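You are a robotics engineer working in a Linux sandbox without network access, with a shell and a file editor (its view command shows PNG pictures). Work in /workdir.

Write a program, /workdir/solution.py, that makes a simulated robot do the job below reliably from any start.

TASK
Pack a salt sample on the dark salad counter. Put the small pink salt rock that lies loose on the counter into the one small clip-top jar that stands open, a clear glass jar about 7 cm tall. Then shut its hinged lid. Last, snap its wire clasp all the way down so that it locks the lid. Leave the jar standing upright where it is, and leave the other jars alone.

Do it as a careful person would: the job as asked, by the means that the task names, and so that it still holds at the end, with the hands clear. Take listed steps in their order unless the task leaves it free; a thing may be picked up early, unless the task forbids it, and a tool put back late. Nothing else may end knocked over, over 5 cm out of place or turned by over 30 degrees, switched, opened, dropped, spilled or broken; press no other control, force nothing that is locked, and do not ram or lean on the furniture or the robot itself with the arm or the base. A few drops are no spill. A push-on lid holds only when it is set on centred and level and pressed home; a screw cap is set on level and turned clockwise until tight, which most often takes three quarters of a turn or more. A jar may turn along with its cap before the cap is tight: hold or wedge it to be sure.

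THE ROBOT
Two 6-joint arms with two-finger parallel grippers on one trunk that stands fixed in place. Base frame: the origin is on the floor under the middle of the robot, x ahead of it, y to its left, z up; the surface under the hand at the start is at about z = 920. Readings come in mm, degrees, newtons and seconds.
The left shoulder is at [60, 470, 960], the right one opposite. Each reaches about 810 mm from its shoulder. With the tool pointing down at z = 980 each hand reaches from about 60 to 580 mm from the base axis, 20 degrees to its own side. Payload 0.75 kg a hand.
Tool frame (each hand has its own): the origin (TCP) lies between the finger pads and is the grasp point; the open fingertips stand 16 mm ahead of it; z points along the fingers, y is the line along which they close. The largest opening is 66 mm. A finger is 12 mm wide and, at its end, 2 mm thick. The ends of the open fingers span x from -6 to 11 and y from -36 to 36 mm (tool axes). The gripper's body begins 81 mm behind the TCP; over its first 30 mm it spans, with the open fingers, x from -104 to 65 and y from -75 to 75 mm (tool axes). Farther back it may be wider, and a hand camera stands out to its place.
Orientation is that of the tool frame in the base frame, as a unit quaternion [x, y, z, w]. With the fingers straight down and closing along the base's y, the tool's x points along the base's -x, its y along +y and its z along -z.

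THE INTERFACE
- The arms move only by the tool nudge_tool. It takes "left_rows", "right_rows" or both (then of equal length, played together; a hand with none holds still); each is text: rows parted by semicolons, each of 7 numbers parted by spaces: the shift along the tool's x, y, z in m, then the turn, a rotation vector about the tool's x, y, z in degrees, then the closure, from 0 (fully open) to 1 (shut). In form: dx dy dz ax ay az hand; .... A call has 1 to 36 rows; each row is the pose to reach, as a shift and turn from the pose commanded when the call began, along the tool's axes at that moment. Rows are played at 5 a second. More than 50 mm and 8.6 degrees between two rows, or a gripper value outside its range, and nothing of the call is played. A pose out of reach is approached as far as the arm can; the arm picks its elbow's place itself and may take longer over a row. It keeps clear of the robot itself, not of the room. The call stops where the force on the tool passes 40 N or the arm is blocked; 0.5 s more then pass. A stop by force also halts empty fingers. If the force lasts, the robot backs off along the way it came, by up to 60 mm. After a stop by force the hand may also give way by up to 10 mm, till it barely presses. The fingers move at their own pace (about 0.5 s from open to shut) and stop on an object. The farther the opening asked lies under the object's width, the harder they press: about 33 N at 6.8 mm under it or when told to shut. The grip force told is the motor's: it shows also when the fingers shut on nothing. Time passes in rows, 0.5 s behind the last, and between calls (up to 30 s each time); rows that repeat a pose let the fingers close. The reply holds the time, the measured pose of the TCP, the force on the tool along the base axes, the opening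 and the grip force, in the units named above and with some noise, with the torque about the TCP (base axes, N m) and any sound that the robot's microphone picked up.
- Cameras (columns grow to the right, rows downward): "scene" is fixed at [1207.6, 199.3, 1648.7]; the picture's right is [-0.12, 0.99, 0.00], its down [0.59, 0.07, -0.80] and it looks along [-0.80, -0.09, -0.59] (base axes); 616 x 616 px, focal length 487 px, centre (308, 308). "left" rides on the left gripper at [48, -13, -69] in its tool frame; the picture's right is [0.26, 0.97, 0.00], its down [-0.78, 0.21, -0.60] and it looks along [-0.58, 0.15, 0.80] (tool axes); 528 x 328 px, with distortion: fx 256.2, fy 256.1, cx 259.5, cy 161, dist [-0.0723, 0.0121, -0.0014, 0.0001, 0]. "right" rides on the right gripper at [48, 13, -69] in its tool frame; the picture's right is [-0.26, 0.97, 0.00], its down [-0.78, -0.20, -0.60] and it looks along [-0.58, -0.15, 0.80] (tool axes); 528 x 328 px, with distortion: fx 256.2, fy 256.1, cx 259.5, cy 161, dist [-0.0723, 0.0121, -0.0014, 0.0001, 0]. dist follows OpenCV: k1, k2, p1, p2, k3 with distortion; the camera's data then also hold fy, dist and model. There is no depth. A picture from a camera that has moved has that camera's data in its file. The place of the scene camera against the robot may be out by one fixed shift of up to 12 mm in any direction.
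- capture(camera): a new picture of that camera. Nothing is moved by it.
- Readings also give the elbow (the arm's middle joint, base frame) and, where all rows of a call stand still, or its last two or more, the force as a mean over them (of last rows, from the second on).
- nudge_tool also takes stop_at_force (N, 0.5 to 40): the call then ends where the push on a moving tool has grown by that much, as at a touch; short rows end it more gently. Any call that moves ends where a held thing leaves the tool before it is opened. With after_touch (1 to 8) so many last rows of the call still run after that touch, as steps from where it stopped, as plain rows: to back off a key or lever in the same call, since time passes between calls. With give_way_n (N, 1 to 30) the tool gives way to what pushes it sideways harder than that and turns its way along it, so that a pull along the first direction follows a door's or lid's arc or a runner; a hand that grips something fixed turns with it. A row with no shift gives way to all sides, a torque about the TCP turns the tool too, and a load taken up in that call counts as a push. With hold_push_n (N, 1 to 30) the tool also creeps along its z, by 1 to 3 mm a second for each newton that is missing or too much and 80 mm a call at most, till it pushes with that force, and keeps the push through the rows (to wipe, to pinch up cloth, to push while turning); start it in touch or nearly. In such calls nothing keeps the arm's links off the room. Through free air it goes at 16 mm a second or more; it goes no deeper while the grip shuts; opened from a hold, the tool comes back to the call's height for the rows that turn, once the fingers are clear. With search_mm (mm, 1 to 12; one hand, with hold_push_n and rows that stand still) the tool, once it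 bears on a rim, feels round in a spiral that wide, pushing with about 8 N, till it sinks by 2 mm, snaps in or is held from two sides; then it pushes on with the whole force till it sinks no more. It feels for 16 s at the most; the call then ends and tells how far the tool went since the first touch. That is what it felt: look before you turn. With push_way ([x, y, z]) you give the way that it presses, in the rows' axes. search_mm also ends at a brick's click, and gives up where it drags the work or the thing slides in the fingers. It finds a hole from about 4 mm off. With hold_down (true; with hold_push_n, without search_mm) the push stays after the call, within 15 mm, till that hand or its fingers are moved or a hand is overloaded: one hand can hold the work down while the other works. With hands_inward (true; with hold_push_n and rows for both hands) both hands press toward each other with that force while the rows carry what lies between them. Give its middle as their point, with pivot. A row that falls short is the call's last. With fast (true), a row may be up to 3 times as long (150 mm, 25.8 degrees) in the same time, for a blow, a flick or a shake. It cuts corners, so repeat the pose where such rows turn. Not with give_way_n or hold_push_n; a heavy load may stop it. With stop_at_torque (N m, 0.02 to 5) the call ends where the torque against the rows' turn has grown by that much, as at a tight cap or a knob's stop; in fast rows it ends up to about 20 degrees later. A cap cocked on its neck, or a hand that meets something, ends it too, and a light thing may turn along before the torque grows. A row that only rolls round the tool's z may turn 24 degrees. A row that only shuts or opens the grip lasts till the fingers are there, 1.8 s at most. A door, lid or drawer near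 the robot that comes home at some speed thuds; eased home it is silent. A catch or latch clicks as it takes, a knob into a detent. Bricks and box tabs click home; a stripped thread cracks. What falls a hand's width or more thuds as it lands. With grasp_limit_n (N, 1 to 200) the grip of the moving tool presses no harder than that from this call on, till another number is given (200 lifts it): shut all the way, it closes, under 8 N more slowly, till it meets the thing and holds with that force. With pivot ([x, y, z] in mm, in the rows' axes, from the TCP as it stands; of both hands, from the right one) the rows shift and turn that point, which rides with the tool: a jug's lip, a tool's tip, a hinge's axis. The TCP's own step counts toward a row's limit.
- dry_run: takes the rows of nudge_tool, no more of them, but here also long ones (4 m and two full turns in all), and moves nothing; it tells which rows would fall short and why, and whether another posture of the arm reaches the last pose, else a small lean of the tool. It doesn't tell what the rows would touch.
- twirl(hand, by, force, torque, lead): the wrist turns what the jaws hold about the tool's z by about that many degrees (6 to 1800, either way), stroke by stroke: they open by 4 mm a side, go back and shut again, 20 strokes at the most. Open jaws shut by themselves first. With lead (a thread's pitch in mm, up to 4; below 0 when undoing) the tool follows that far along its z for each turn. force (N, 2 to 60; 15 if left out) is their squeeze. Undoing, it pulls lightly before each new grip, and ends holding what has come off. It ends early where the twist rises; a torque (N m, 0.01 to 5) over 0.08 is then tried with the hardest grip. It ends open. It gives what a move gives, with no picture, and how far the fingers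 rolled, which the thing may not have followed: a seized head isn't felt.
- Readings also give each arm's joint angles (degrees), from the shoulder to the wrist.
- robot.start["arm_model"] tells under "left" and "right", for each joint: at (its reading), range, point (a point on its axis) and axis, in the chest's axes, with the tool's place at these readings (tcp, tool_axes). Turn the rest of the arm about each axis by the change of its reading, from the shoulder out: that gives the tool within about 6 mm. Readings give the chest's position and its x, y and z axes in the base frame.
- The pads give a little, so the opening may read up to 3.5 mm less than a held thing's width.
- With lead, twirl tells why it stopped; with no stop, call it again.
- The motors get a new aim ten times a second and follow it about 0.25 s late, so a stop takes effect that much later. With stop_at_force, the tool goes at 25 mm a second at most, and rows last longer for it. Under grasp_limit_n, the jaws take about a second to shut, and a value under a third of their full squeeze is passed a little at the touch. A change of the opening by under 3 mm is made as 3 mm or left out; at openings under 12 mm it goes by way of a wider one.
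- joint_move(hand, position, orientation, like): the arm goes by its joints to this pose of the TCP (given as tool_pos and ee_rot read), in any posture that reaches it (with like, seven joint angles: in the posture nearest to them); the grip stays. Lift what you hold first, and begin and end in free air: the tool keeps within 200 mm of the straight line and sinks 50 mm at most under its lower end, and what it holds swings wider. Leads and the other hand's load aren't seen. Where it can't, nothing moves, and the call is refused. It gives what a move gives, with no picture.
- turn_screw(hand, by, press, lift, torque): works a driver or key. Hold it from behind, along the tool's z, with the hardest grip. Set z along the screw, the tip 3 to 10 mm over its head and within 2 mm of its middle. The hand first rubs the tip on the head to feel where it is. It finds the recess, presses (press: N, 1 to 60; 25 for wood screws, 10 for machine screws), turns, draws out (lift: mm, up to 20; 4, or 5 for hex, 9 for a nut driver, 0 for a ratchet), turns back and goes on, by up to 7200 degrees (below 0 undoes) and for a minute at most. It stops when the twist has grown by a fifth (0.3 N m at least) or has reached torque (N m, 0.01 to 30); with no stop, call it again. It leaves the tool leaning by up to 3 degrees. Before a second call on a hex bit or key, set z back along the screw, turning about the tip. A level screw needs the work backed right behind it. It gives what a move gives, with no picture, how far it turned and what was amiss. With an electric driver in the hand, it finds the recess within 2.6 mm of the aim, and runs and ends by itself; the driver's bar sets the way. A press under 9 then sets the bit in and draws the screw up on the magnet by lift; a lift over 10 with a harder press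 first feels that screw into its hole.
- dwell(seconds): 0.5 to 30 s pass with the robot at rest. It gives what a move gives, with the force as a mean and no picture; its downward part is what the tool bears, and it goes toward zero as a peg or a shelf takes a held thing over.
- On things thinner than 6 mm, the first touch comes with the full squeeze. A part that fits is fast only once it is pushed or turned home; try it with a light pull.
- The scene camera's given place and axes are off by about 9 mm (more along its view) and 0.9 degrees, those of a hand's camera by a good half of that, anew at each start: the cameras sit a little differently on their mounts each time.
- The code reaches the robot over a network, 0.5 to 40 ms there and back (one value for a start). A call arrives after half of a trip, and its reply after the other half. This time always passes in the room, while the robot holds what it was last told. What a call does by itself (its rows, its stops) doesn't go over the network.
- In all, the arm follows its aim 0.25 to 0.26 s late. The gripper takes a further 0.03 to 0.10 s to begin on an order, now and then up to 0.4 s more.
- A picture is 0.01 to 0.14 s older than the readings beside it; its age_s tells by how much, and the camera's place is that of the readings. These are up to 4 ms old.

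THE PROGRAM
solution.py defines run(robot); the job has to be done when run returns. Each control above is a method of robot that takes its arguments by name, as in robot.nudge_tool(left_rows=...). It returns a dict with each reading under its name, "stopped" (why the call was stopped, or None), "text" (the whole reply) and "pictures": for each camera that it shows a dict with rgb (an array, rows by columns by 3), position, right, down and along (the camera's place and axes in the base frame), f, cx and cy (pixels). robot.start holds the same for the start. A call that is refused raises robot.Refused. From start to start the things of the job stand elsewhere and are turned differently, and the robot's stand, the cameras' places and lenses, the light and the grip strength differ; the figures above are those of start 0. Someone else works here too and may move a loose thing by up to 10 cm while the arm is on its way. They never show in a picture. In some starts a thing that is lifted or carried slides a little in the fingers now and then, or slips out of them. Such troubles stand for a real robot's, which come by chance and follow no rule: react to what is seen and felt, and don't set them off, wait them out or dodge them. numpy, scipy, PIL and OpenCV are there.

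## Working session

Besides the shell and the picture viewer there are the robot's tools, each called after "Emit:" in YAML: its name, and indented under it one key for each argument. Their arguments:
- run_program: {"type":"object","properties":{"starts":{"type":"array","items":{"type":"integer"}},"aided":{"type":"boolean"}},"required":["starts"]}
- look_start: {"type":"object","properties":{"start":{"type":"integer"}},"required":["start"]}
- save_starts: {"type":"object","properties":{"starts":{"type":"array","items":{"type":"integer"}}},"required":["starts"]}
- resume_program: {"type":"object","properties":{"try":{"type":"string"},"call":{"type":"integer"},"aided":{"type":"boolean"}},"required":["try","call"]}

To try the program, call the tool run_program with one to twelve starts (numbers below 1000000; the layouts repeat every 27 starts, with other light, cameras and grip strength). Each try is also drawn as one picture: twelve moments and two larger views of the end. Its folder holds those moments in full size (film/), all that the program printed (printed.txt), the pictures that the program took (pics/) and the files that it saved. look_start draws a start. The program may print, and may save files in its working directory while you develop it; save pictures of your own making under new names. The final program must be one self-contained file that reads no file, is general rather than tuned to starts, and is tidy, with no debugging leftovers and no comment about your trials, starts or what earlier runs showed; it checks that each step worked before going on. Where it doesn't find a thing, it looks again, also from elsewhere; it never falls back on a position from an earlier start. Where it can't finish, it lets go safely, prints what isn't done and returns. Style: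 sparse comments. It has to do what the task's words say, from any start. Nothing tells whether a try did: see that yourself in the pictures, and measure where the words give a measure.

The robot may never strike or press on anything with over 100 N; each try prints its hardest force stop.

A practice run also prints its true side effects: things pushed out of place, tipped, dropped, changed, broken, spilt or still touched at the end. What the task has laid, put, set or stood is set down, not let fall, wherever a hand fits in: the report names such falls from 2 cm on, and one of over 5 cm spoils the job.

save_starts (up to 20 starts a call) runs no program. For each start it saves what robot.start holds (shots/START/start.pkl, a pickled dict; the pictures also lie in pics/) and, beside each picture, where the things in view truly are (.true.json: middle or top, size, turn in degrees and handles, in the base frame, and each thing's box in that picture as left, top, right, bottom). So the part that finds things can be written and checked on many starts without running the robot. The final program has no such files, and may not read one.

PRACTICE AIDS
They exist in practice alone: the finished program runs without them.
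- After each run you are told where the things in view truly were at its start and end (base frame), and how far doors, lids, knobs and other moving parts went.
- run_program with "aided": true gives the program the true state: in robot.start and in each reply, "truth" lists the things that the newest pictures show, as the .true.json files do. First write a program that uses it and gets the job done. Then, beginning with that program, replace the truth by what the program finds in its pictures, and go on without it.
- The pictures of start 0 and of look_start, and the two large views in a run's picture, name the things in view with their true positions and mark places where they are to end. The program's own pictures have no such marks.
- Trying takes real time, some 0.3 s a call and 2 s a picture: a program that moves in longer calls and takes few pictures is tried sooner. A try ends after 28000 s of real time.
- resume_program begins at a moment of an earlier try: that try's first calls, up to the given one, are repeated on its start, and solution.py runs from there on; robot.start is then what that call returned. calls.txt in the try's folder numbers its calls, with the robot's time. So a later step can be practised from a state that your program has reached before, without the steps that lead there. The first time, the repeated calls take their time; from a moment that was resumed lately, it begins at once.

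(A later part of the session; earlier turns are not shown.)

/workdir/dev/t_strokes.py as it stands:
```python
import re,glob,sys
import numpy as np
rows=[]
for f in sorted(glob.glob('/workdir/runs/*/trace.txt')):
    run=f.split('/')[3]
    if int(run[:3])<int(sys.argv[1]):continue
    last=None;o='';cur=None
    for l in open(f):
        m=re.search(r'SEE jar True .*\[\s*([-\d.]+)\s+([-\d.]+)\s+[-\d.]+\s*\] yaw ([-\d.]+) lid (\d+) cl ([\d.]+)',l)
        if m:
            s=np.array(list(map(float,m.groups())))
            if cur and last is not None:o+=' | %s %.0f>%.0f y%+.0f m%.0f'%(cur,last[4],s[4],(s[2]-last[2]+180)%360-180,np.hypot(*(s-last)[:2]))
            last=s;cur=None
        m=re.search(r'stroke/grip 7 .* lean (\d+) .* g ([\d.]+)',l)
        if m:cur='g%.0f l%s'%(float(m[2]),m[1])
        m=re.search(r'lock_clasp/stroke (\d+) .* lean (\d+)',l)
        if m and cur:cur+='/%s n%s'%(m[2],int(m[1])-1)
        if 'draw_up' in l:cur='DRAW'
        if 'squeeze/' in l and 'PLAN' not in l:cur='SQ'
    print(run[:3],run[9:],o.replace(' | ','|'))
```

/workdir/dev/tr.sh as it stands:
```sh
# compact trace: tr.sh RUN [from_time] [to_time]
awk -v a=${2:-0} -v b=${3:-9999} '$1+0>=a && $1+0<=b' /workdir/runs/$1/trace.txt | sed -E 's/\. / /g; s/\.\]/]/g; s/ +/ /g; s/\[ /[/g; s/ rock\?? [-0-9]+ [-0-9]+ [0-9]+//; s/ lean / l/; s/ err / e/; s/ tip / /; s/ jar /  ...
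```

Emit:
run_program:
  starts: [300021,300022,300024,300025,300026,300027,300028,300029,300030,300031,300032,300033]

```text
start 300021: the program ran to its end; ended at 178 s after 96 calls; force stops 0; side effects: none; picture: runs/056_start300021/film.png
truly, at the start (base frame, mm): small pink salt rock middle [518.0, -35.0, 936.0], turned 84.0 degrees; clip-top jar middle [494.0, 177.0, 957.0], turned -63.0 degrees; clip-top jar lid middle [549.0, 204.0, 1022.0], turned to 125.0 degrees (shut 0.0, open 125.0); clip-top jar clasp middle [443.0, 151.0, 959.0], turned to 100.0 degrees (shut 0.0, open 100.0); iced tea dispenser tap middle [461.0, -478.0, 1037.0], turned to 0.0 degrees (shut 0.0, open 90.0); iced tea dispenser middle [581.0, -483.0, 1116.0], turned -92.0 degrees; iced tea dispenser lid middle [609.0, -485.0, 1268.0], turned to -0.0 degrees (shut 0.0, open 125.0); wooden block middle [609.0, -485.0, 946.0], turned -92.0 degrees
truly, at the end (base frame, mm): small pink salt rock middle [481.0, 181.0, 941.0], turned 89.0 degrees; clip-top jar middle [493.0, 173.0, 957.0], turned -65.0 degrees; clip-top jar lid middle [493.0, 173.0, 1000.0], turned to -0.0 degrees (shut 0.0, open 125.0); clip-top jar clasp middle [455.0, 155.0, 988.0], turned to 0.0 degrees (shut 0.0, open 100.0); iced tea dispenser tap middle [461.0, -478.0, 1037.0], turned to 0.0 degrees (shut 0.0, open 90.0); iced tea dispenser lid middle [609.0, -485.0, 1268.0], turned to -0.0 degrees (shut 0.0, open 125.0); iced tea dispenser middle [581.0, -483.0, 1116.0], turned -92.0 degrees; wooden block middle [609.0, -485.0, 946.0], turned -92.0 degrees
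truly, parts that move: clip-top jar lid turns from 0 (shut) to 125 (open) degrees: 125 at the start, -0 to 125 on the way, -0 at the end; clip-top jar clasp turns from 0 (shut) to 100 (open) degrees: 100 at the start, -0 to 100 on the way, 0 at the end; iced tea dispenser tap turns from 0 (shut) to 90 (open) degrees: 0 at the start, 0 to 0 on the way, 0 at the end; iced tea dispenser lid turns from 0 (shut) to 125 (open) degrees: -0 at the start, -0 to -0 on the way, -0 at the end

start 300022: the program ran to its end; ended at 233 s after 119 calls; force stops 3, the hardest at 40 N; side effects: none; picture: runs/056_start300022/film.png
truly, at the start (base frame, mm): small pink salt rock middle [590.0, 137.0, 933.0], turned 15.0 degrees; clip-top jar middle [452.0, -86.0, 955.0], turned 0.0 degrees; clip-top jar lid middle [452.0, -25.0, 1020.0], turned to 125.0 degrees (shut 0.0, open 125.0); clip-top jar clasp middle [453.0, -144.0, 957.0], turned to 100.0 degrees (shut 0.0, open 100.0); clump of cucumber slices middle [529.0, -442.0, 1020.0], turned -160.0 degrees; clump of cucumber slices middle [496.0, -480.0, 1020.0], turned -100.0 degrees; big cork lid middle [546.0, -489.0, 1128.0], turned 86.0 degrees; clump of cucumber slices middle [506.0, -459.0, 982.0], turned -127.0 degrees; clump of cucumber slices middle [552.0, -440.0, 982.0], turned 173.0 degrees; clump of cucumber slices middle [524.0, -444.0, 944.0], turned -154.0 degrees; clump of cucumber slices middle [578.0, -451.0, 1020.0], turned 140.0 degrees; clump of cucumber slices middle [496.0, -486.0, 944.0], turned -94.0 degrees; big pickle jar middle [546.0, -489.0, 1019.0], turned 86.0 degrees; iced tea dispenser middle [737.0, 492.0, 1114.0], turned 86.0 degrees; clump of cucumber slices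 middle [574.0, -448.0, 944.0], turned 146.0 degrees; clump of cucumber slices middle [595.0, -498.0, 1020.0], turned 80.0 degrees
truly, at the end (base frame, mm): small pink salt rock middle [459.0, -81.0, 938.0], turned 155.0 degrees; clip-top jar middle [454.0, -89.0, 955.0], turned -1.0 degrees; clip-top jar lid middle [454.0, -89.0, 997.0], turned to -0.0 degrees (shut 0.0, open 125.0); clip-top jar clasp middle [453.0, -131.0, 986.0], turned to 0.0 degrees (shut 0.0, open 100.0); big cork lid middle [546.0, -489.0, 1128.0], turned 86.0 degrees; clump of cucumber slices middle [496.0, -480.0, 1020.0], turned -100.0 degrees; clump of cucumber slices middle [529.0, -442.0, 1020.0], turned -160.0 degrees; clump of cucumber slices middle [513.0, -527.0, 1020.0], turned -40.0 degrees; clump of cucumber slices middle [506.0, -459.0, 982.0], turned -127.0 degrees; clump of cucumber slices middle [500.0, -509.0, 982.0], turned -67.0 degrees; big pickle jar middle [546.0, -489.0, 1019.0], turned 86.0 degrees; clump of cucumber slices middle [496.0, -486.0, 944.0], turned -94.0 degrees; clump of cucumber slices middle [578.0, -451.0, 1020.0], turned 140.0 degrees; clump of cucumber slices middle [552.0, -440.0, 982.0], turned 173.0 degrees; clump of cucumber slices middle [563.0, -536.0, 1020.0], turned 20.0 degrees; clump of cucumber slices middle [524.0, -444.0, 944.0], turned -154.0 degrees
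truly, parts that move: clip-top jar lid turns from 0 (shut) to 125 (open) degrees: 125 at the start, -0 to 125 on the way, -0 at the end; clip-top jar clasp turns from 0 (shut) to 100 (open) degrees: 100 at the start, -0 to 100 on the way, 0 at the end

start 300024: the program ran to its end; ended at 181 s after 100 calls; force stops 0; side effects: none; picture: runs/056_start300024/film.png
truly, at the start (base frame, mm): small pink salt rock middle [496.0, 96.0, 940.0], turned 100.0 degrees; clip-top jar middle [510.0, 290.0, 961.0], turned 88.0 degrees; clip-top jar lid middle [450.0, 293.0, 1026.0], turned to 125.0 degrees (shut 0.0, open 125.0); clip-top jar clasp middle [568.0, 288.0, 963.0], turned to 100.0 degrees (shut 0.0, open 100.0); iced tea dispenser tap middle [393.0, -371.0, 1041.0], turned to 0.0 degrees (shut 0.0, open 90.0); iced tea dispenser clasp middle [465.0, -371.0, 1260.0], turned to 0.0 degrees (shut 0.0, open 100.0); iced tea dispenser middle [513.0, -371.0, 1120.0], turned -90.0 degrees; iced tea dispenser lid middle [541.0, -371.0, 1272.0], turned to -0.0 degrees (shut 0.0, open 125.0); wooden block middle [541.0, -371.0, 950.0], turned -90.0 degrees
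truly, at the end (base frame, mm): small pink salt rock middle [504.0, 296.0, 943.0], turned 80.0 degrees; clip-top jar middle [506.0, 290.0, 961.0], turned 86.0 degrees; clip-top jar lid middle [506.0, 290.0, 1004.0], turned to -0.0 degrees (shut 0.0, open 125.0); clip-top jar clasp middle [548.0, 287.0, 992.0], turned to 0.0 degrees (shut 0.0, open 100.0); iced tea dispenser clasp middle [465.0, -371.0, 1260.0], turned to 0.0 degrees (shut 0.0, open 100.0); iced tea dispenser tap middle [393.0, -371.0, 1041.0], turned to 0.0 degrees (shut 0.0, open 90.0); iced tea dispenser lid middle [541.0, -371.0, 1272.0], turned to -0.0 degrees (shut 0.0, open 125.0); iced tea dispenser middle [513.0, -371.0, 1120.0], turned -90.0 degrees; wooden block middle [541.0, -371.0, 950.0], turned -90.0 degrees
truly, parts that move: clip-top jar lid turns from 0 (shut) to 125 (open) degrees: 125 at the start, -0 to 125 on the way, -0 at the end; clip-top jar clasp turns from 0 (shut) to 100 (open) degrees: 100 at the start, -0 to 100 on the way, 0 at the end; iced tea dispenser tap turns from 0 (shut) to 90 (open) degrees: 0 at the start, 0 to 0 on the way, 0 at the end; iced tea dispenser clasp turns from 0 (shut) to 100 (open) degrees: 0 at the start, 0 to 0 on the way, 0 at the end; iced tea dispenser lid turns from 0 (shut) to 125 (open) degrees: -0 at the start, -0 to -0 on the way, -0 at the end

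start 300025: the program ran to its end; ended at 203 s after 104 calls; force stops 0; side effects: none; picture: runs/056_start300025/film.png
truly, at the start (base frame, mm): small pink salt rock middle [392.0, 222.0, 925.0], turned 143.0 degrees; clip-top jar middle [469.0, -21.0, 946.0], turned 2.0 degrees; clip-top jar lid middle [467.0, 40.0, 1011.0], turned to 125.0 degrees (shut 0.0, open 125.0); clip-top jar clasp middle [471.0, -78.0, 948.0], turned to 100.0 degrees (shut 0.0, open 100.0); big cork lid middle [424.0, -433.0, 1119.0], turned 87.0 degrees; clump of cucumber slices middle [375.0, -425.0, 1011.0], turned -99.0 degrees; clump of cucumber slices middle [384.0, -404.0, 973.0], turned -126.0 degrees; clump of cucumber slices middle [456.0, -394.0, 1011.0], turned 141.0 degrees; clump of cucumber slices middle [402.0, -389.0, 935.0], turned -153.0 degrees; big pickle jar middle [424.0, -433.0, 1010.0], turned 87.0 degrees; clump of cucumber slices middle [452.0, -391.0, 935.0], turned 147.0 degrees; clump of cucumber slices middle [375.0, -431.0, 935.0], turned -93.0 degrees; clump of cucumber slices middle [470.0, -413.0, 973.0], turned 114.0 degrees; clump of cucumber slices middle [379.0, -453.0, 973.0], turned -66.0 degrees; clump of cucumber slices middle [393.0, -472.0, 1011.0], turned -39.0 degrees; clump of cucumber slices middle [474.0, -441.0, 1011.0], turned 81.0 degrees
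truly, at the end (base frame, mm): small pink salt rock middle [472.0, -39.0, 930.0], turned -23.0 degrees; clip-top jar middle [467.0, -24.0, 946.0], turned 0.0 degrees; clip-top jar lid middle [467.0, -24.0, 989.0], turned to -0.0 degrees (shut 0.0, open 125.0); clip-top jar clasp middle [467.0, -66.0, 977.0], turned to 0.0 degrees (shut 0.0, open 100.0); big cork lid middle [424.0, -433.0, 1119.0], turned 87.0 degrees; clump of cucumber slices middle [375.0, -425.0, 1011.0], turned -99.0 degrees; clump of cucumber slices middle [393.0, -472.0, 1011.0], turned -39.0 degrees; clump of cucumber slices middle [407.0, -386.0, 1011.0], turned -159.0 degrees; clump of cucumber slices middle [379.0, -453.0, 973.0], turned -66.0 degrees; clump of cucumber slices middle [384.0, -404.0, 973.0], turned -126.0 degrees; clump of cucumber slices middle [442.0, -480.0, 1011.0], turned 21.0 degrees; big pickle jar middle [424.0, -433.0, 1010.0], turned 87.0 degrees; clump of cucumber slices middle [456.0, -394.0, 1011.0], turned 141.0 degrees; clump of cucumber slices middle [419.0, -483.0, 973.0], turned -6.0 degrees; clump of cucumber slices middle [430.0, -383.0, 973.0], turned 174.0 degrees; clump of cucumber slices middle [375.0, -431.0, 935.0], turned -93.0 degrees
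truly, parts that move: clip-top jar lid turns from 0 (shut) to 125 (open) degrees: 125 at the start, -0 to 125 on the way, -0 at the end; clip-top jar clasp turns from 0 (shut) to 100 (open) degrees: 100 at the start, -0 to 100 on the way, 0 at the end

start 300026: the program ran to its end; ended at 241 s after 121 calls; force stops 0; side effects: none; picture: runs/056_start300026/film.png
truly, at the start (base frame, mm): small pink salt rock middle [632.0, 36.0, 929.0], turned 179.0 degrees; clip-top jar middle [535.0, -68.0, 951.0], turned -64.0 degrees; clip-top jar lid middle [590.0, -41.0, 1016.0], turned to 125.0 degrees (shut 0.0, open 125.0); clip-top jar clasp middle [483.0, -93.0, 953.0], turned to 100.0 degrees (shut 0.0, open 100.0)
truly, at the end (base frame, mm): small pink salt rock middle [530.0, -58.0, 932.0], turned -153.0 degrees; clip-top jar middle [537.0, -68.0, 951.0], turned -65.0 degrees; clip-top jar lid middle [537.0, -68.0, 993.0], turned to -0.0 degrees (shut 0.0, open 125.0); clip-top jar clasp middle [499.0, -86.0, 982.0], turned to 0.0 degrees (shut 0.0, open 100.0); big cork lid middle [659.0, -641.0, 1124.0], turned 84.0 degrees
truly, parts that move: clip-top jar lid turns from 0 (shut) to 125 (open) degrees: 125 at the start, -0 to 125 on the way, -0 at the end; clip-top jar clasp turns from 0 (shut) to 100 (open) degrees: 100 at the start, -0 to 100 on the way, 0 at the end

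start 300027: the program ran to its end; ended at 149 s after 86 calls; force stops 0; side effects: none; picture: runs/056_start300027/film.png
truly, at the start (base frame, mm): small pink salt rock middle [628.0, -366.0, 936.0], turned -108.0 degrees; clip-top jar middle [512.0, -418.0, 957.0], turned -131.0 degrees; clip-top jar lid middle [558.0, -458.0, 1022.0], turned to 125.0 degrees (shut 0.0, open 125.0); clip-top jar clasp middle [469.0, -380.0, 959.0], turned to 100.0 degrees (shut 0.0, open 100.0)
truly, at the end (base frame, mm): small pink salt rock middle [510.0, -427.0, 939.0], turned -165.0 degrees; clip-top jar middle [511.0, -416.0, 957.0], turned -130.0 degrees; clip-top jar lid middle [511.0, -416.0, 1000.0], turned to -0.0 degrees (shut 0.0, open 125.0); clip-top jar clasp middle [479.0, -389.0, 988.0], turned to 0.0 degrees (shut 0.0, open 100.0)
truly, parts that move: clip-top jar lid turns from 0 (shut) to 125 (open) degrees: 125 at the start, -0 to 125 on the way, -0 at the end; clip-top jar clasp turns from 0 (shut) to 100 (open) degrees: 100 at the start, -0 to 100 on the way, 0 at the end

start 300028: the program ran to its end; ended at 232 s after 122 calls; force stops 0; side effects: none; picture: runs/056_start300028/film.png
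truly, at the start (base frame, mm): small pink salt rock middle [438.0, 276.0, 928.0], turned 22.0 degrees; clip-top jar middle [455.0, -110.0, 950.0], turned -56.0 degrees; clip-top jar lid middle [506.0, -76.0, 1015.0], turned to 125.0 degrees (shut 0.0, open 125.0); clip-top jar clasp middle [407.0, -142.0, 952.0], turned to 100.0 degrees (shut 0.0, open 100.0); clump of cucumber slices middle [549.0, -386.0, 1015.0], turned -149.0 degrees; clump of cucumber slices middle [525.0, -430.0, 1015.0], turned -89.0 degrees; big cork lid middle [575.0, -429.0, 1123.0], turned 97.0 degrees; clump of cucumber slices middle [530.0, -407.0, 977.0], turned -116.0 degrees; clump of cucumber slices middle [571.0, -379.0, 977.0], turned -176.0 degrees; clump of cucumber slices middle [545.0, -389.0, 939.0], turned -143.0 degrees; clump of cucumber slices middle [599.0, -385.0, 1015.0], turned 151.0 degrees; clump of cucumber slices middle [525.0, -435.0, 939.0], turned -83.0 degrees; big pickle jar middle [575.0, -429.0, 1014.0], turned 97.0 degrees; clump of cucumber slices middle [594.0, -383.0, 939.0], turned 157.0 degrees; iced tea dispenser middle [661.0, 720.0, 1109.0], turned 97.0 degrees; clump of cucumber slices middle [625.0, -428.0, 1015.0], turned 91.0 degrees
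truly, at the end (base frame, mm): small pink salt rock middle [466.0, -105.0, 931.0], turned -34.0 degrees; clip-top jar middle [458.0, -111.0, 950.0], turned -57.0 degrees; clip-top jar lid middle [458.0, -111.0, 992.0], turned to -0.0 degrees (shut 0.0, open 125.0); clip-top jar clasp middle [423.0, -134.0, 981.0], turned to 0.0 degrees (shut 0.0, open 100.0); big cork lid middle [575.0, -429.0, 1123.0], turned 97.0 degrees; clump of cucumber slices middle [525.0, -430.0, 1015.0], turned -89.0 degrees; clump of cucumber slices middle [549.0, -386.0, 1015.0], turned -149.0 degrees; clump of cucumber slices middle [550.0, -472.0, 1015.0], turned -29.0 degrees; clump of cucumber slices middle [530.0, -407.0, 977.0], turned -116.0 degrees; clump of cucumber slices middle [533.0, -457.0, 977.0], turned -56.0 degrees; clump of cucumber slices middle [525.0, -435.0, 939.0], turned -83.0 degrees; big pickle jar middle [575.0, -429.0, 1014.0], turned 97.0 degrees; clump of cucumber slices middle [599.0, -385.0, 1015.0], turned 151.0 degrees; clump of cucumber slices middle [571.0, -379.0, 977.0], turned -176.0 degrees; clump of cucumber slices middle [600.0, -472.0, 1015.0], turned 31.0 degrees; clump of cucumber slices middle [545.0, -389.0, 939.0], turned -143.0 degrees
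truly, parts that move: clip-top jar lid turns from 0 (shut) to 125 (open) degrees: 125 at the start, -0 to 125 on the way, -0 at the end; clip-top jar clasp turns from 0 (shut) to 100 (open) degrees: 100 at the start, 0 to 100 on the way, 0 at the end

start 300029: the program ran to its end; ended at 255 s after 122 calls; force stops 0; side effects: none; picture: runs/056_start300029/film.png
truly, at the start (base frame, mm): small pink salt rock middle [585.0, 369.0, 928.0], turned 172.0 degrees; clip-top jar middle [512.0, -20.0, 950.0], turned -5.0 degrees; clip-top jar lid middle [517.0, 41.0, 1015.0], turned to 125.0 degrees (shut 0.0, open 125.0); clip-top jar clasp middle [506.0, -77.0, 952.0], turned to 100.0 degrees (shut 0.0, open 100.0); clump of cucumber slices middle [563.0, -303.0, 1015.0], turned -158.0 degrees; clump of cucumber slices middle [532.0, -343.0, 1015.0], turned -98.0 degrees; clump of cucumber slices middle [541.0, -321.0, 977.0], turned -125.0 degrees; big cork lid middle [582.0, -349.0, 1123.0], turned 88.0 degrees; clump of cucumber slices middle [586.0, -300.0, 977.0], turned 175.0 degrees; clump of cucumber slices middle [558.0, -305.0, 939.0], turned -152.0 degrees; clump of cucumber slices middle [532.0, -348.0, 939.0], turned -92.0 degrees; clump of cucumber slices middle [612.0, -310.0, 1015.0], turned 142.0 degrees; big pickle jar middle [582.0, -349.0, 1014.0], turned 88.0 degrees
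truly, at the end (base frame, mm): small pink salt rock middle [513.0, -21.0, 933.0], turned 165.0 degrees; clip-top jar middle [513.0, -20.0, 950.0], turned -7.0 degrees; clip-top jar lid middle [513.0, -20.0, 993.0], turned to -0.0 degrees (shut 0.0, open 125.0); clip-top jar clasp middle [507.0, -62.0, 981.0], turned to 0.0 degrees (shut 0.0, open 100.0); big cork lid middle [582.0, -349.0, 1123.0], turned 88.0 degrees; clump of cucumber slices middle [532.0, -343.0, 1015.0], turned -98.0 degrees; clump of cucumber slices middle [551.0, -389.0, 1015.0], turned -38.0 degrees; clump of cucumber slices middle [536.0, -371.0, 977.0], turned -65.0 degrees; clump of cucumber slices middle [563.0, -303.0, 1015.0], turned -158.0 degrees; clump of cucumber slices middle [541.0, -321.0, 977.0], turned -125.0 degrees; clump of cucumber slices middle [601.0, -396.0, 1015.0], turned 22.0 degrees; clump of cucumber slices middle [532.0, -348.0, 939.0], turned -92.0 degrees; clump of cucumber slices middle [578.0, -399.0, 977.0], turned -5.0 degrees; big pickle jar middle [582.0, -349.0, 1014.0], turned 88.0 degrees; clump of cucumber slices middle [555.0, -392.0, 939.0], turned -32.0 degrees; clump of cucumber slices middle [612.0, -310.0, 1015.0], turned 142.0 degrees
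truly, parts that move: clip-top jar lid turns from 0 (shut) to 125 (open) degrees: 125 at the start, -0 to 125 on the way, -0 at the end; clip-top jar clasp turns from 0 (shut) to 100 (open) degrees: 100 at the start, -0 to 100 on the way, 0 at the end; iced tea dispenser lid turns from 0 (shut) to 125 (open) degrees: -0 at the start, -0 to -0 on the way, -0 at the end

start 300030: the program ran to its end; ended at 162 s after 87 calls; force stops 0; side effects: none; picture: runs/056_start300030/film.png
truly, at the start (base frame, mm): small pink salt rock middle [545.0, -85.0, 943.0], turned 129.0 degrees; clip-top jar middle [398.0, -164.0, 965.0], turned -72.0 degrees; clip-top jar lid middle [456.0, -145.0, 1030.0], turned to 125.0 degrees (shut 0.0, open 125.0); clip-top jar clasp middle [343.0, -182.0, 967.0], turned to 100.0 degrees (shut 0.0, open 100.0); clump of cucumber slices middle [529.0, -605.0, 1030.0], turned -160.0 degrees; clump of cucumber slices middle [497.0, -644.0, 1030.0], turned -100.0 degrees; clump of cucumber slices middle [506.0, -622.0, 992.0], turned -127.0 degrees; big cork lid middle [547.0, -652.0, 1138.0], turned 86.0 degrees; clump of cucumber slices middle [524.0, -607.0, 954.0], turned -154.0 degrees
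truly, at the end (base frame, mm): small pink salt rock middle [391.0, -172.0, 946.0], turned 43.0 degrees; clip-top jar middle [398.0, -163.0, 965.0], turned -73.0 degrees; clip-top jar lid middle [398.0, -163.0, 1007.0], turned to -0.0 degrees (shut 0.0, open 125.0); clip-top jar clasp middle [358.0, -175.0, 996.0], turned to 0.0 degrees (shut 0.0, open 100.0); big cork lid middle [547.0, -652.0, 1138.0], turned 86.0 degrees; clump of cucumber slices middle [497.0, -644.0, 1030.0], turned -100.0 degrees; clump of cucumber slices middle [506.0, -622.0, 992.0], turned -127.0 degrees; clump of cucumber slices middle [501.0, -672.0, 992.0], turned -67.0 degrees; clump of cucumber slices middle [515.0, -691.0, 1030.0], turned -40.0 degrees; clump of cucumber slices middle [524.0, -607.0, 954.0], turned -154.0 degrees; clump of cucumber slices middle [497.0, -649.0, 954.0], turned -94.0 degrees; big pickle jar middle [547.0, -652.0, 1029.0], turned 86.0 degrees; clump of cucumber slices middle [596.0, -660.0, 1030.0], turned 80.0 degrees
truly, parts that move: clip-top jar lid turns from 0 (shut) to 125 (open) degrees: 125 at the start, -0 to 125 on the way, -0 at the end; clip-top jar clasp turns from 0 (shut) to 100 (open) degrees: 100 at the start, -0 to 100 on the way, 0 at the end

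start 300031: the program ran to its end; ended at 215 s after 108 calls; force stops 0; side effects: none; picture: runs/056_start300031/film.png
truly, at the start (base frame, mm): small pink salt rock middle [361.0, 252.0, 940.0], turned -161.0 degrees; clip-top jar middle [403.0, -12.0, 961.0], turned 153.0 degrees; clip-top jar lid middle [375.0, -67.0, 1026.0], turned to 125.0 degrees (shut 0.0, open 125.0); clip-top jar clasp middle [428.0, 39.0, 963.0], turned to 100.0 degrees (shut 0.0, open 100.0); clump of cucumber slices middle [474.0, -426.0, 1026.0], turned -98.0 degrees; big cork lid middle [524.0, -433.0, 1134.0], turned 88.0 degrees; clump of cucumber slices middle [493.0, -473.0, 1026.0], turned -38.0 degrees; clump of cucumber slices middle [478.0, -454.0, 988.0], turned -65.0 degrees; clump of cucumber slices middle [483.0, -405.0, 988.0], turned -125.0 degrees; clump of cucumber slices middle [505.0, -387.0, 1026.0], turned -158.0 degrees; clump of cucumber slices middle [474.0, -431.0, 950.0], turned -92.0 degrees; big pickle jar middle [524.0, -433.0, 1025.0], turned 88.0 degrees; clump of cucumber slices middle [542.0, -480.0, 1026.0], turned 22.0 degrees; clump of cucumber slices middle [519.0, -483.0, 988.0], turned -5.0 degrees; clump of cucumber slices middle [497.0, -476.0, 950.0], turned -32.0 degrees; clump of cucumber slices middle [555.0, -394.0, 1026.0], turned 142.0 degrees
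truly, at the end (base frame, mm): small pink salt rock middle [412.0, -21.0, 945.0], turned -174.0 degrees; clip-top jar middle [405.0, -10.0, 961.0], turned 157.0 degrees; clip-top jar lid middle [405.0, -10.0, 1004.0], turned to -0.0 degrees (shut 0.0, open 125.0); clip-top jar clasp middle [421.0, 29.0, 992.0], turned to 0.0 degrees (shut 0.0, open 100.0); big cork lid middle [524.0, -433.0, 1134.0], turned 88.0 degrees; clump of cucumber slices middle [474.0, -426.0, 1026.0], turned -98.0 degrees; clump of cucumber slices middle [493.0, -473.0, 1026.0], turned -38.0 degrees; clump of cucumber slices middle [505.0, -387.0, 1026.0], turned -158.0 degrees; clump of cucumber slices middle [478.0, -454.0, 988.0], turned -65.0 degrees; clump of cucumber slices middle [483.0, -405.0, 988.0], turned -125.0 degrees; big pickle jar middle [524.0, -433.0, 1025.0], turned 88.0 degrees; clump of cucumber slices middle [474.0, -431.0, 950.0], turned -92.0 degrees; clump of cucumber slices middle [542.0, -480.0, 1026.0], turned 22.0 degrees; clump of cucumber slices middle [519.0, -483.0, 988.0], turned -5.0 degrees; clump of cucumber slices middle [555.0, -394.0, 1026.0], turned 142.0 degrees; clump of cucumber slices middle [528.0, -383.0, 988.0], turned 175.0 degrees
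truly, parts that move: clip-top jar lid turns from 0 (shut) to 125 (open) degrees: 125 at the start, -0 to 125 on the way, -0 at the end; clip-top jar clasp turns from 0 (shut) to 100 (open) degrees: 100 at the start, -0 to 100 on the way, 0 at the end

start 300032: the program ran to its end; ended at 200 s after 99 calls; force stops 0; side effects: none; picture: runs/056_start300032/film.png
truly, at the start (base frame, mm): small pink salt rock middle [446.0, 251.0, 930.0], turned 71.0 degrees; clip-top jar middle [468.0, 71.0, 952.0], turned -162.0 degrees; clip-top jar lid middle [487.0, 13.0, 1017.0], turned to 125.0 degrees (shut 0.0, open 125.0); clip-top jar clasp middle [451.0, 126.0, 954.0], turned to 100.0 degrees (shut 0.0, open 100.0); clump of cucumber slices middle [530.0, -353.0, 1017.0], turned -40.0 degrees; clump of cucumber slices middle [512.0, -306.0, 1017.0], turned -100.0 degrees; big cork lid middle [562.0, -314.0, 1125.0], turned 86.0 degrees; clump of cucumber slices middle [516.0, -334.0, 979.0], turned -67.0 degrees; clump of cucumber slices middle [556.0, -364.0, 979.0], turned -7.0 degrees; clump of cucumber slices middle [579.0, -361.0, 1017.0], turned 20.0 degrees; clump of cucumber slices middle [534.0, -356.0, 941.0], turned -34.0 degrees; clump of cucumber slices middle [522.0, -285.0, 979.0], turned -127.0 degrees; clump of cucumber slices middle [512.0, -311.0, 941.0], turned -94.0 degrees; big pickle jar middle [562.0, -314.0, 1016.0], turned 86.0 degrees; clump of cucumber slices middle [544.0, -267.0, 1017.0], turned -160.0 degrees; clump of cucumber slices middle [611.0, -323.0, 1017.0], turned 80.0 degrees
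truly, at the end (base frame, mm): small pink salt rock middle [456.0, 66.0, 935.0], turned -133.0 degrees; clip-top jar middle [469.0, 72.0, 952.0], turned -163.0 degrees; clip-top jar lid middle [469.0, 72.0, 995.0], turned to -0.0 degrees (shut 0.0, open 125.0); clip-top jar clasp middle [456.0, 112.0, 983.0], turned to 0.0 degrees (shut 0.0, open 100.0); big cork lid middle [562.0, -314.0, 1125.0], turned 86.0 degrees; clump of cucumber slices middle [530.0, -353.0, 1017.0], turned -40.0 degrees; clump of cucumber slices middle [512.0, -306.0, 1017.0], turned -100.0 degrees; clump of cucumber slices middle [516.0, -334.0, 979.0], turned -67.0 degrees; clump of cucumber slices middle [579.0, -361.0, 1017.0], turned 20.0 degrees; clump of cucumber slices middle [522.0, -285.0, 979.0], turned -127.0 degrees; clump of cucumber slices middle [544.0, -267.0, 1017.0], turned -160.0 degrees; clump of cucumber slices middle [556.0, -364.0, 979.0], turned -7.0 degrees; big pickle jar middle [562.0, -314.0, 1016.0], turned 86.0 degrees; clump of cucumber slices middle [512.0, -311.0, 941.0], turned -94.0 degrees; clump of cucumber slices middle [534.0, -356.0, 941.0], turned -34.0 degrees; clump of cucumber slices middle [611.0, -323.0, 1017.0], turned 80.0 degrees
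truly, parts that move: clip-top jar lid turns from 0 (shut) to 125 (open) degrees: 125 at the start, -0 to 125 on the way, -0 at the end; clip-top jar clasp turns from 0 (shut) to 100 (open) degrees: 100 at the start, 0 to 100 on the way, 0 at the end

start 300033: the program ran to its end; ended at 211 s after 102 calls; force stops 0; side effects: none; picture: runs/056_start300033/film.png
truly, at the start (base frame, mm): small pink salt rock middle [542.0, 141.0, 938.0], turned 171.0 degrees; clip-top jar middle [466.0, -44.0, 959.0], turned -94.0 degrees; clip-top jar lid middle [527.0, -49.0, 1024.0], turned to 125.0 degrees (shut 0.0, open 125.0); clip-top jar clasp middle [408.0, -40.0, 961.0], turned to 100.0 degrees (shut 0.0, open 100.0); clump of cucumber slices middle [442.0, -565.0, 1024.0], turned -99.0 degrees; big cork lid middle [491.0, -572.0, 1132.0], turned 87.0 degrees; clump of cucumber slices middle [473.0, -526.0, 1024.0], turned -159.0 degrees; clump of cucumber slices middle [450.0, -543.0, 986.0], turned -126.0 degrees; clump of cucumber slices middle [460.0, -611.0, 1024.0], turned -39.0 degrees; clump of cucumber slices middle [446.0, -593.0, 986.0], turned -66.0 degrees; clump of cucumber slices middle [496.0, -522.0, 986.0], turned 174.0 degrees; big pickle jar middle [491.0, -572.0, 1023.0], turned 87.0 degrees; clump of cucumber slices middle [522.0, -533.0, 1024.0], turned 141.0 degrees; clump of cucumber slices middle [441.0, -570.0, 948.0], turned -93.0 degrees; clump of cucumber slices middle [468.0, -528.0, 948.0], turned -153.0 degrees; clump of cucumber slices middle [509.0, -619.0, 1024.0], turned 21.0 degrees
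truly, at the end (base frame, mm): small pink salt rock middle [467.0, -44.0, 941.0], turned 56.0 degrees; clip-top jar middle [457.0, -45.0, 959.0], turned -98.0 degrees; clip-top jar lid middle [457.0, -45.0, 1002.0], turned to -0.0 degrees (shut 0.0, open 125.0); clip-top jar clasp middle [416.0, -40.0, 990.0], turned to 0.0 degrees (shut 0.0, open 100.0); big cork lid middle [491.0, -572.0, 1132.0], turned 87.0 degrees; clump of cucumber slices middle [442.0, -565.0, 1024.0], turned -99.0 degrees; clump of cucumber slices middle [473.0, -526.0, 1024.0], turned -159.0 degrees; clump of cucumber slices middle [450.0, -543.0, 986.0], turned -126.0 degrees; clump of cucumber slices middle [460.0, -611.0, 1024.0], turned -39.0 degrees; clump of cucumber slices middle [522.0, -533.0, 1024.0], turned 141.0 degrees; clump of cucumber slices middle [446.0, -593.0, 986.0], turned -66.0 degrees; clump of cucumber slices middle [496.0, -522.0, 986.0], turned 174.0 degrees; big pickle jar middle [491.0, -572.0, 1023.0], turned 87.0 degrees; clump of cucumber slices middle [468.0, -528.0, 948.0], turned -153.0 degrees; clump of cucumber slices middle [441.0, -570.0, 948.0], turned -93.0 degrees; clump of cucumber slices middle [540.0, -580.0, 1024.0], turned 81.0 degrees
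truly, parts that move: clip-top jar lid turns from 0 (shut) to 125 (open) degrees: 125 at the start, -0 to 125 on the way, -0 at the end; clip-top jar clasp turns from 0 (shut) to 100 (open) degrees: 100 at the start, -0 to 100 on the way, 0 at the end
```

```bash
cd /workdir; grep -i stop runs/056*/trace.txt | cut -c1-200; cat runs/056*/printed.txt; grep -n -B1 -A1 joint_move runs/056_start300022/calls.txt | tr '\n' ' '; echo; sh dev/tr.sh 056_start300022 70 150 | grep -v PLAN | cut -c1-120; python dev/t_strokes.py 056
```

```text
1:1 0.8 s joint_move 2:2 1.5 s joint_move 3-3 1.5 s capture -- 12-12 28.8 s nudge_tool 13:13 29.6 s joint_move 14-14 33.9 s nudge_tool -- 37-37 92.6 s nudge_tool 38:38 93.3 s joint_move 39-39 97.6 s nudge_tool -- 62-62 137.8 s nudge_tool 63:63 138.5 s joint_move 64-64 140.4 s nudge_tool 65:65 141.1 s joint_move 66-66 142.3 s nudge_tool 67-67 143.2 s nudge_tool 68:68 143.9 s joint_move 69-69 146.2 s nudge_tool 
 81.1 l set_down/travel 25 e[-1 -1 2] [-72 -107 61] l8 F [-13 23 -8] w 25.7 g 32.1 
 83.6 l set_down/glide 10 e[0 -2 7] [-65 -102 16] l9 F [11 -19 19] w 25.7 g 32.7 
 85.5 l set_down/grip 6 e[-1 -1 3] [-66 -103 12] l8 F [-12 22 -6] w 53.6 g 0.0 
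 87.4 l set_down/glide 7 e[-1 -1 -1] [-72 -106 59] l8 F [-1 0 -9] w 53.6 g 0.1 
 92.6 l park/travel 22 e[-1 1 0] [-519 -181 290] l12 F [0 -2 5] w 53.6 g 0.1 
 97.6 r look/travel 18 e[0 1 2] [-48 -143 90] l15 F [-12 -17 -8] w 66.0 g 0.0 
 97.6 SEE rock True ['1.50'] [17.7 -8.4] [346.5 -24.6 934.1] h 14.0 
100.5 r pick/travel 7 e[0 0 1] [-64 -103 61] l0 F [-16 -27 -10] w 66.0 g 0.2 
100.5 SEE rock True ['1.59'] [-0.6 0 ] [346.4 -24.3 934.1] h 13.9 
101.8 r pick/grip 1 e[0 0 6] [-64 -103 66] l0 F [-17 -27 -11] w 56.1 g 0.1 
103.3 r settle/glide 5 e[1 1 -1] [-65 -102 34] l0 F [18 28 6] w 56.1 g 0.1 
105.0 r settle/glide 6 e[0 0 2] [-64 -103 13] l0 F [12 17 5] w 56.1 g 0.0 
106.9 r pick/grip 6 e[0 0 2] [-65 -103 12] l0 F [11 14 4] w 25.7 g 22.3 
107.8 r still_holding/grip 2 e[0 0 2] [-65 -103 12] l0 F [9 14 4] w 25.7 g 32.2 
109.8 r pick/glide 7 e[-1 -1 1] [-63 -104 61] l0 F [-17 -27 -10] w 25.7 g 32.5 
113.2 r put_in/travel 14 e[2 0 4] [4 -2 117] l9 F [-2 -2 4] w 25.7 g 32.5 
114.1 r still_holding/grip 2 e[1 -1 4] [5 -3 117] l9 F [-21 -21 -14] w 25.7 g 32.6 
114.1 SEE confirm True 0.71 share 0.46 [1.6 1.8 -3.9 -0.3 -0.1 0 ] 2.1
115.9 r settle/glide 6 e[1 -1 0] [3 0 85] l8 F [21 20 9] w 25.7 g 32.5 
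117.7 r settle/glide 6 e[1 0 -2] [-1 2 57] l8 F [7 8 6] w 25.7 g 31.9 
119.0 r release/grip 4 e[0 -1 -2] [-1 2 57] l8 F [11 10 6] w 32.5 g 0.1 
120.5 r release/grip 4 e[0 -1 -2] [-1 2 57] l8 F [4 4 2] w 17.7 g 0.1 
122.4 r release/glide 7 e[-1 0 2] [4 -5 115] l8 F [-22 -23 -13] w 17.7 g 0.1 
123.4 r look/grip 2 e[-1 0 2] [4 -5 115] l8 F [-14 -14 -10] w 66.0 g 0.0 
127.3 r look/travel 17 e[1 0 -2] [15 -20 151] l30 F [20 15 8] w 66.0 g 0.1 
127.3 SEE True 0.65 [0.5 -0.6 -1.9 0 -0.4 -0.8] 0.9 [449.8 -89.9 919.5] yaw -91.2 lid 125 cl 95.8 
130.4 r shut_lid/grip 1 e[1 0 -2] [15 -20 151] l30 F [0 0 -5] w 0.0 g 24.3 
136.7 r shut_lid/travel 28 e[0 -1 1] [-100 4 143] l35 F [-17 -29 -13] w 0.0 g 24.2 
138.5 r settle/glide 4 e[0 0 0] [-101 5 139] l35 F [-14 -23 -14] w 0.0 g 0.0 
141.1 r settle/glide 7 e[0 0 0] [-102 9 120] l34 F [-5 -10 -8] w 0.0 g 0.2 
142.3 r settle/glide 3 e[0 1 -2] [-103 9 121] l35 F [15 26 7] w 0.0 g 0.1 
143.9 r settle/glide 5 e[0 0 0] [-102 10 119] l34 F [-13 -21 -12] w 0.0 g 0.1 
146.2 r settle/glide 9 e[-1 1 -2] [-105 14 104] l35 F [2 2 0] w 0.0 g 0.1 
147.6 r shut_lid/glide 4 e[0 1 -2] [-96 10 110] l35 F [19 32 9] w 0.0 g 0.1 
056 300021 |g28 l30/12 n7 99>59 y-1 m3|g29 l30/3 n6 59>25 y-2 m3|SQ 25>0 y+1 m1
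056 300022 |g29 l30/9 n7 100>62 y-1 m1|g26 l30/5 n6 62>30 y-1 m1|SQ 30>1 y-0 m1
056 300024 |g22 l0/28 n5 99>71 y-1 m1|g22 l5/28 n4 71>59 y-2 m1|g22 l5/27 n4 59>38 y-0 m0|SQ 38>0 y+1 m3
056 300025 |g18 l50/11 n7 100>61 y-1 m3|g18 l49/15 n6 61>27 y-0 m1|SQ 27>1 y+0 m0
056 300026 |g30 l45/7 n7 99>60 y-1 m2|g29 l45/12 n6 60>28 y-0 m2|SQ 28>1 y+0 m5
056 300027 |g28 l15/20 n6 99>64 y+0 m0|g28 l20/18 n7 64>27 y-0 m1|SQ 27>0 y+0 m0
056 300028 |g33 l30/9 n7 100>61 y+0 m1|g33 l30/4 n6 61>26 y+0 m1|SQ 26>0 y+0 m6
056 300029 |g25 l65/26 n7 100>61 y-1 m1|g29 l60/26 n6 61>27 y-0 m1|SQ 27>0 y-0 m1
056 300030 |g34 l30/9 n7 100>61 y-0 m1|g33 l30/4 n6 61>27 y-1 m0|SQ 27>1 y+0 m0
056 300031 |g33 l60/21 n7 100>61 y+2 m1|g33 l55/21 n6 61>27 y+1 m2|SQ 27>1 y+1 m0
056 300032 |g20 l35/1 n6 99>64 y+0 m1|g20 l40/2 n7 64>28 y-1 m1|SQ 28>0 y+1 m0
056 300033 |g17 l51/11 n7 99>61 y+0 m4|g19 l50/15 n6 61>30 y-0 m4|SQ 30>0 y+0 m1
```

```bash
cd /workdir && cat dev/build.sh; cat dev/src/1_geometry.py; sed -n '1,/^class View/p' dev/src/2_vision.py; sed -n '/^def finger_outline/,/^def find_rocks/p' dev/src/2_vision.py
```

```text
cd /workdir
if [ "$1" = debug ]; then cat dev/src/*.py dev/debug.py > solution.py; elif [ "$1" = faults ]; then cat dev/src/*.py dev/debug.py dev/faults.py > solution.py; else cat dev/src/*.py | grep -v '#DBG' > solution.py; fi
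python -c "import ast;ast.parse(open('/workdir/solution.py').read())"
"""Put the salt rock into the open clip-top jar, shut its lid and snap its clasp.

Lengths are in mm and angles in degrees. A pose is (midpoint of the fingertips, tool axes).
The jar's frame stands at its foot, with x toward the clasp.
"""
from collections import Counter, deque
from copy import copy
from functools import cached_property, partial
from itertools import product

import cv2
import numpy as np
from scipy.ndimage import map_coordinates
from scipy.spatial.transform import Rotation

UP = np.array([0., 0., 1.])
MIRROR = np.array([1., -1., 1.])

UPPER_ARM, FOREARM, HAND, CRANK = 305.9, 300., 199.7, 11.23
TIP = np.array([2.4, 0., 16.])
WIDE = 66.1
FINGER_EDGES = np.array([
    [[-2.78, 33.29, 15.17], [-21.45, 38.27, -38.47]],
    [[1.18, 35.04, -1.63], [-12.79, 38.69, -41.55]],
    [[1.09, 35.14, -1.65], [9.17, 39.26, -42.91]],
    [[7.02, 33.51, 17.39], [17.21, 39.04, -35.89]],
    [[6.07, 34.90, 20.16], [17.10, 55.80, -31.86]],
    [[-2.13, 33.09, 15.62], [6.97, 33.24, 15.96]]])

COUNTER = 920.
ROCK_RADIUS = 14.
JAR_RADIUS, MOUTH_RADIUS, JAR_HEIGHT = 34., 27.2, 72.
JAR_MIDDLE = np.array([0., 0., 55.])
LID_PIVOT, LID_OPEN, LID_RADIUS, LID_TOP = np.array([-36., 0., 74.]), 125., 31., 82.
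CLASP_PIVOT, CLASP_OPEN, CLASP_LENGTH, CLASP_WIDTH = np.array([37.3, 0., 46.]), 100., 33., 20.


class Setback(Exception):
    """A step went wrong and can be tried again."""


class ForceStop(Setback):
    """A move ended at the force limit."""


class Failure(Exception):
    """The job cannot be finished."""


def rx(angle):
    c, s = np.cos(np.radians(angle)), np.sin(np.radians(angle))
    return np.array([[1, 0, 0], [0, c, -s], [0, s, c]])


def ry(angle):
    c, s = np.cos(np.radians(angle)), np.sin(np.radians(angle))
    return np.array([[c, 0, s], [0, 1, 0], [-s, 0, c]])


def rz(angle):
    c, s = np.cos(np.radians(angle)), np.sin(np.radians(angle))
    return np.array([[c, -s, 0], [s, c, 0], [0, 0, 1]])


def from_rotvec(vector):
    return Rotation.from_rotvec(vector, degrees=True).as_matrix()


def to_rotvec(axes):
    return Rotation.from_matrix(axes).as_rotvec(degrees=True)


def norm(vectors):
    return np.linalg.norm(vectors, axis=-1)


def heading(vector):
    return np.degrees(np.arctan2(vector[1], vector[0]))


def wrap(angle):
    return (angle + 180) % 360 - 180


def grid(*ranges):
    return np.stack(np.meshgrid(*ranges), -1).reshape(-1, len(ranges)).astype(float)


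def jacobian(function, x, step=1e-3):
    base = function(x)
    return base, np.stack([(function(x + d * step) - base) / step for d in np.eye(len(x))], -1)


def pointing(azimuth, lean, roll=0.):
    """Tool axes with the fingers down and leaning toward the azimuth."""
    return rz(azimuth) @ ry(180 - lean) @ rz(roll)


lean_of = lambda axes: np.degrees(np.arccos(np.clip(-axes[2, 2], -1, 1)))  #DBG
def on_lid(angle, along, out):
    return LID_PIVOT + ry(-angle) @ [along, 0, out]


def on_clasp(angle, along, out):
    return CLASP_PIVOT + ry(angle) @ [out, 0, along]


BOTTOM, GASKET, NECK, HINGE, LID_WIRE, CLASP = range(6)
BINS = 12
DIRECTIONS = [rz(180 * index / BINS)[:2, 0].tolist() for index in range(BINS)]
PLAIN = .22
ROCK_MERIT = .65


def ring(centre, radius, count):
    angle = np.arange(count) * 2 * np.pi / count
    c, s, zero = np.cos(angle), np.sin(angle), np.zeros(count)
    return np.stack([centre + radius * np.c_[c, s, zero], np.c_[-s, c, zero]], 1)


def line(a, b, spacing=3.):
    span = np.subtract(b, a)
    count = max(1, round(norm(span) / spacing))
    points = a + span * (np.arange(count)[:, None] + .5) / count
    return np.stack([points, np.tile(span / norm(span), (count, 1))], 1)


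def loop(*corners):
    """A wire through the corners and back through their mirror images."""
    path = np.vstack([corners, corners[::-1] * MIRROR])
    return np.vstack([line(a, b, 2.2) for a, b in zip(path, path[1:])])


def placed(curve, origin, axes):
    return curve @ axes.T + [origin, np.zeros(3)]


def jar_outline(lid, clasp, camera=UP):
    """Points and tangents along the jar's rings and wires, and the part that each is on."""
    fork = [1.9, 9, 25.2]
    wire = np.vstack([loop([.3, 9, 2], fork, [-1.5, 5.1, 34]), loop(fork, [9.2, 7, 31.8])])
    parts = {BOTTOM: ring([0, 0, 1.8], 29.2, 36),
             GASKET: placed(ring([36.3, 0, 0], 29.9, 48), LID_PIVOT, ry(-lid)),
             NECK: ring([0, 0, 64.1], 32.1, 44),
             HINGE: loop([-31.3, 7.9, 64.1], [-36, 7.9, 74]),
             CLASP: placed(wire, CLASP_PIVOT, ry(clasp))}
    if not lid:
        parts[LID_WIRE] = np.vstack([ring([.3, 0, 79], 31.6, 44), loop([32, 4, 79], [37.2, 4, 77.5])])
        parts[NECK] = parts[NECK][parts[NECK][:, 0, :2] @ camera[:2] >= 0]
    return np.vstack(list(parts.values())), np.repeat(list(parts), [len(p) for p in parts.values()])


def ridges(image, sigma):
    """The strength of bright lines, for one after another of the directions that they may run in."""
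    blurred = cv2.GaussianBlur(image, (0, 0), sigma)
    xx, xy, yy = (cv2.Sobel(blurred, -1, a, b) * (-sigma * sigma / 4) for a, b in ((2, 0), (1, 1), (0, 2)))
    for c, s in DIRECTIONS:
        across = xx * (s * s) - xy * (2 * s * c) + yy * (c * c)
        yield np.maximum(across - .7 * abs(xx + yy - across), 0)


def edges(image, sigma):
    """The strength of colour edges for each direction that they may run in."""
    blurred = cv2.GaussianBlur(image, (0, 0), sigma)
    dx, dy = cv2.Sobel(blurred, -1, 1, 0), cv2.Sobel(blurred, -1, 0, 1)
    return np.stack([norm(dy * c - dx * s) for c, s in DIRECTIONS])


def spread(maps, sigma, grow=1):
    result = np.empty_like(maps)
    for index in np.ndindex(maps.shape[:-2]):
        result[index] = cv2.GaussianBlur(cv2.dilate(maps[index], np.ones((grow, grow), np.uint8)), (0, 0), sigma)
    return result


class View:
def finger_outline(opening):
    curve = np.vstack([line(a, b) for a, b in FINGER_EDGES + [0, (opening - WIDE) / 2, 0]])
    return np.vstack([curve, curve * MIRROR])


def locate_camera(pictures, place, axes):
    """Where a hand camera truly sits, from the edges of the open fingers in its pictures."""
    view = View(pictures[0], place, axes)
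    strength = (sum(np.sqrt(edges(np.sqrt(View(p).rgb + 5), .8)) for p in pictures) / len(pictures)) ** 2
    maps = (strength / (strength + 5) * view.clear)[None]
    curve = finger_outline(WIDE)
    shifts = grid(*[np.arange(-18, 18.1, 1.5)] * 3)
    score = view.scan(spread(maps, 2.5), 0, curve, -shifts)

    def curve_at(x):
        turn = from_rotvec(x[3:]).T
        return placed(curve, place - turn @ (place + x[:3]), turn)

    x, _ = view.align(maps, 0, curve_at, np.r_[shifts[score.argmax()], 0, 0, 0], np.zeros(6),
                      np.array([7, 7, 7, .6, .6, .6]), (8, 4, 3, 2.5))
    return place + x[:3], from_rotvec(x[3:]) @ axes


def jar_candidates(view, feet, yaws, lid, clasp, count):
    """The distinct places and turns (x, y, z, yaw) at which the jar's outline fits best."""
    curve, part = jar_outline(lid, clasp)
    layer = (part >= NECK).astype(int)

    def scores(spots, yaw, use):
        return view.scan(view.broad_lines, layer[use], curve[use] @ rz(yaw).T, spots)

    feet = feet[view.sees(feet + JAR_MIDDLE) | view.sees(feet)]
    rings = np.flatnonzero(np.isin(part, (BOTTOM, NECK if lid else GASKET)))[::2]
    feet = feet[np.argsort(-scores(feet, 0, rings))[:40000 // len(yaws)]]
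    score = np.concatenate([scores(feet, yaw, slice(None)) for yaw in yaws])
    poses = np.c_[np.tile(feet, (len(yaws), 1)), np.repeat(yaws, len(feet))]
    found = []
    while len(found) < count and score.max(initial=0) > 0:
        best = poses[score.argmax()]
        found.append(best)
        score[(norm(poses[:, :2] - best[:2]) < 12) & (abs(wrap(poses[:, 3] - best[3])) < 25)] = 0
    return found


class JarFit:
    """The jar in one view; pose holds its middle, its tilts about x and y, and its yaw."""

    def __init__(self, view, guess, lid, clasp, slack, windows):
        self.view, self.lid = view, lid
        self.camera = (view.place - guess[:3]) @ rz(guess[3])
        curve, part = jar_outline(lid, 0, self.camera)
        wire = curve[part == CLASP] - [CLASP_PIVOT, np.zeros(3)]

        def curve_at(x):
            curve[part == CLASP] = placed(wire, CLASP_PIVOT, ry(x[6]))
            return self.put(curve, x)

        start = np.r_[guess[:3] + JAR_MIDDLE, 0, 0, guess[3], clasp]
        x, covariance = view.align(view.lines, part >= NECK, curve_at, start, start, np.array(slack, float), windows)
        self.pose, self.covariance = x[:6], covariance[:6, :6]
        self.guess = np.r_[x[:3] - JAR_MIDDLE, x[5]]
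        self.clasp = float(np.clip(x[6], 0, CLASP_OPEN))
        response = self.response(lid, self.clasp)
        self.share = len(response) / len(curve)
        self.score = response.sum() / max(len(response), 1)
        self.merit = (self.score - PLAIN) * self.share

    @staticmethod
    def put(curve, pose):
        axes = from_rotvec([pose[3], pose[4], 0]) @ rz(pose[5])
        return placed(curve, pose[:3] - axes @ JAR_MIDDLE, axes)

    def response(self, lid, clasp, parts=range(6), turn=0.):
        """The line response along the visible stretch of these parts."""
        curve, part = jar_outline(lid, clasp, self.camera)
        use = np.isin(part, parts)
        curve = self.put(curve[use], self.pose + [0, 0, 0, 0, 0, turn])
        response = self.view.sample(self.view.lines, (part[use] >= NECK).astype(int), curve[:, 0], curve[:, 1])
        return response[self.view.sees(curve[:, 0])]

    def evidence(self, lid, clasp, parts, turn=0.):
        return (self.response(lid, clasp, parts, turn) - PLAIN).sum()

    def likeliest_state(self, swing):
        """The jar's place and turn, its lid's angle and its clasp's angle as the picture suggests them."""
        turns = np.arange(-swing, swing + 1, 3)
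        gasket, turn, lid = max((self.evidence(lid, 0, [GASKET], turn), turn, lid)
                                for turn, lid in product(turns, np.r_[LID_OPEN, np.arange(30, 119, 4)]))
        if gasket > 9:
            turns = [turn]
        else:
            lid = 0
        _, turn, clasp = max((self.evidence(lid, clasp, [HINGE, CLASP], turn), turn, clasp)
                             for turn, clasp in product(turns, np.arange(0, CLASP_OPEN + 1, 4)))
        return self.guess + [0, 0, 0, turn], lid, clasp

    def is_sure(self):
        return self.score > .42 and self.share > .65 and self.view.bare_share(self.pose[:3] - 15 * UP, 62) > .35

    def rock_contrast(self):
        """How much paler than its surroundings the palest rock-sized patch on the jar's floor is."""
        view = self.view
        green = np.log(view.rgb[..., 1] + 25)
        spots = grid(np.arange(-18, 19, 2), np.arange(-18, 19, 2), [ROCK_RADIUS + 4])
        spots = self.guess[:3] + spots[norm(spots[:, :2]) < 18.5, None]
        circle = view.halo(self.guess[:3])
        inner = view.index(view.project(spots + np.vstack([3 * circle, 6 * circle, 8 * circle])))
        outer = view.index(view.project(spots + 19 * circle))
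        return (np.percentile((green * view.clear)[inner], 20, axis=1) - np.percentile(green[outer], 65, axis=1)).max()


def fit_jar(view, feet, yaws, lid, clasp, calibrated):
    """The best fit of the jar near these places, with its lid and clasp as they show."""
    refine = partial(JarFit, view, slack=[15, 15, 4, 1, 1, 10, 6] if calibrated else [15, 15, 15, 3, 3, 10, 6])
    fits = []
    for state in {0, lid or LID_OPEN}:
        guesses = jar_candidates(view, feet, yaws, state, clasp, 3)
        if guesses:
            fit = max((refine(guess, state, clasp, windows=(6, 4, 3, 2)) for guess in guesses), key=lambda f: f.merit)
            other = refine(*fit.likeliest_state(24), windows=(3, 2, 2))
            fits.append(other if other.merit > fit.merit + .01 else fit)
    return max(fits, key=lambda fit: fit.merit, default=None)


def find_rocks(view, counter):
```

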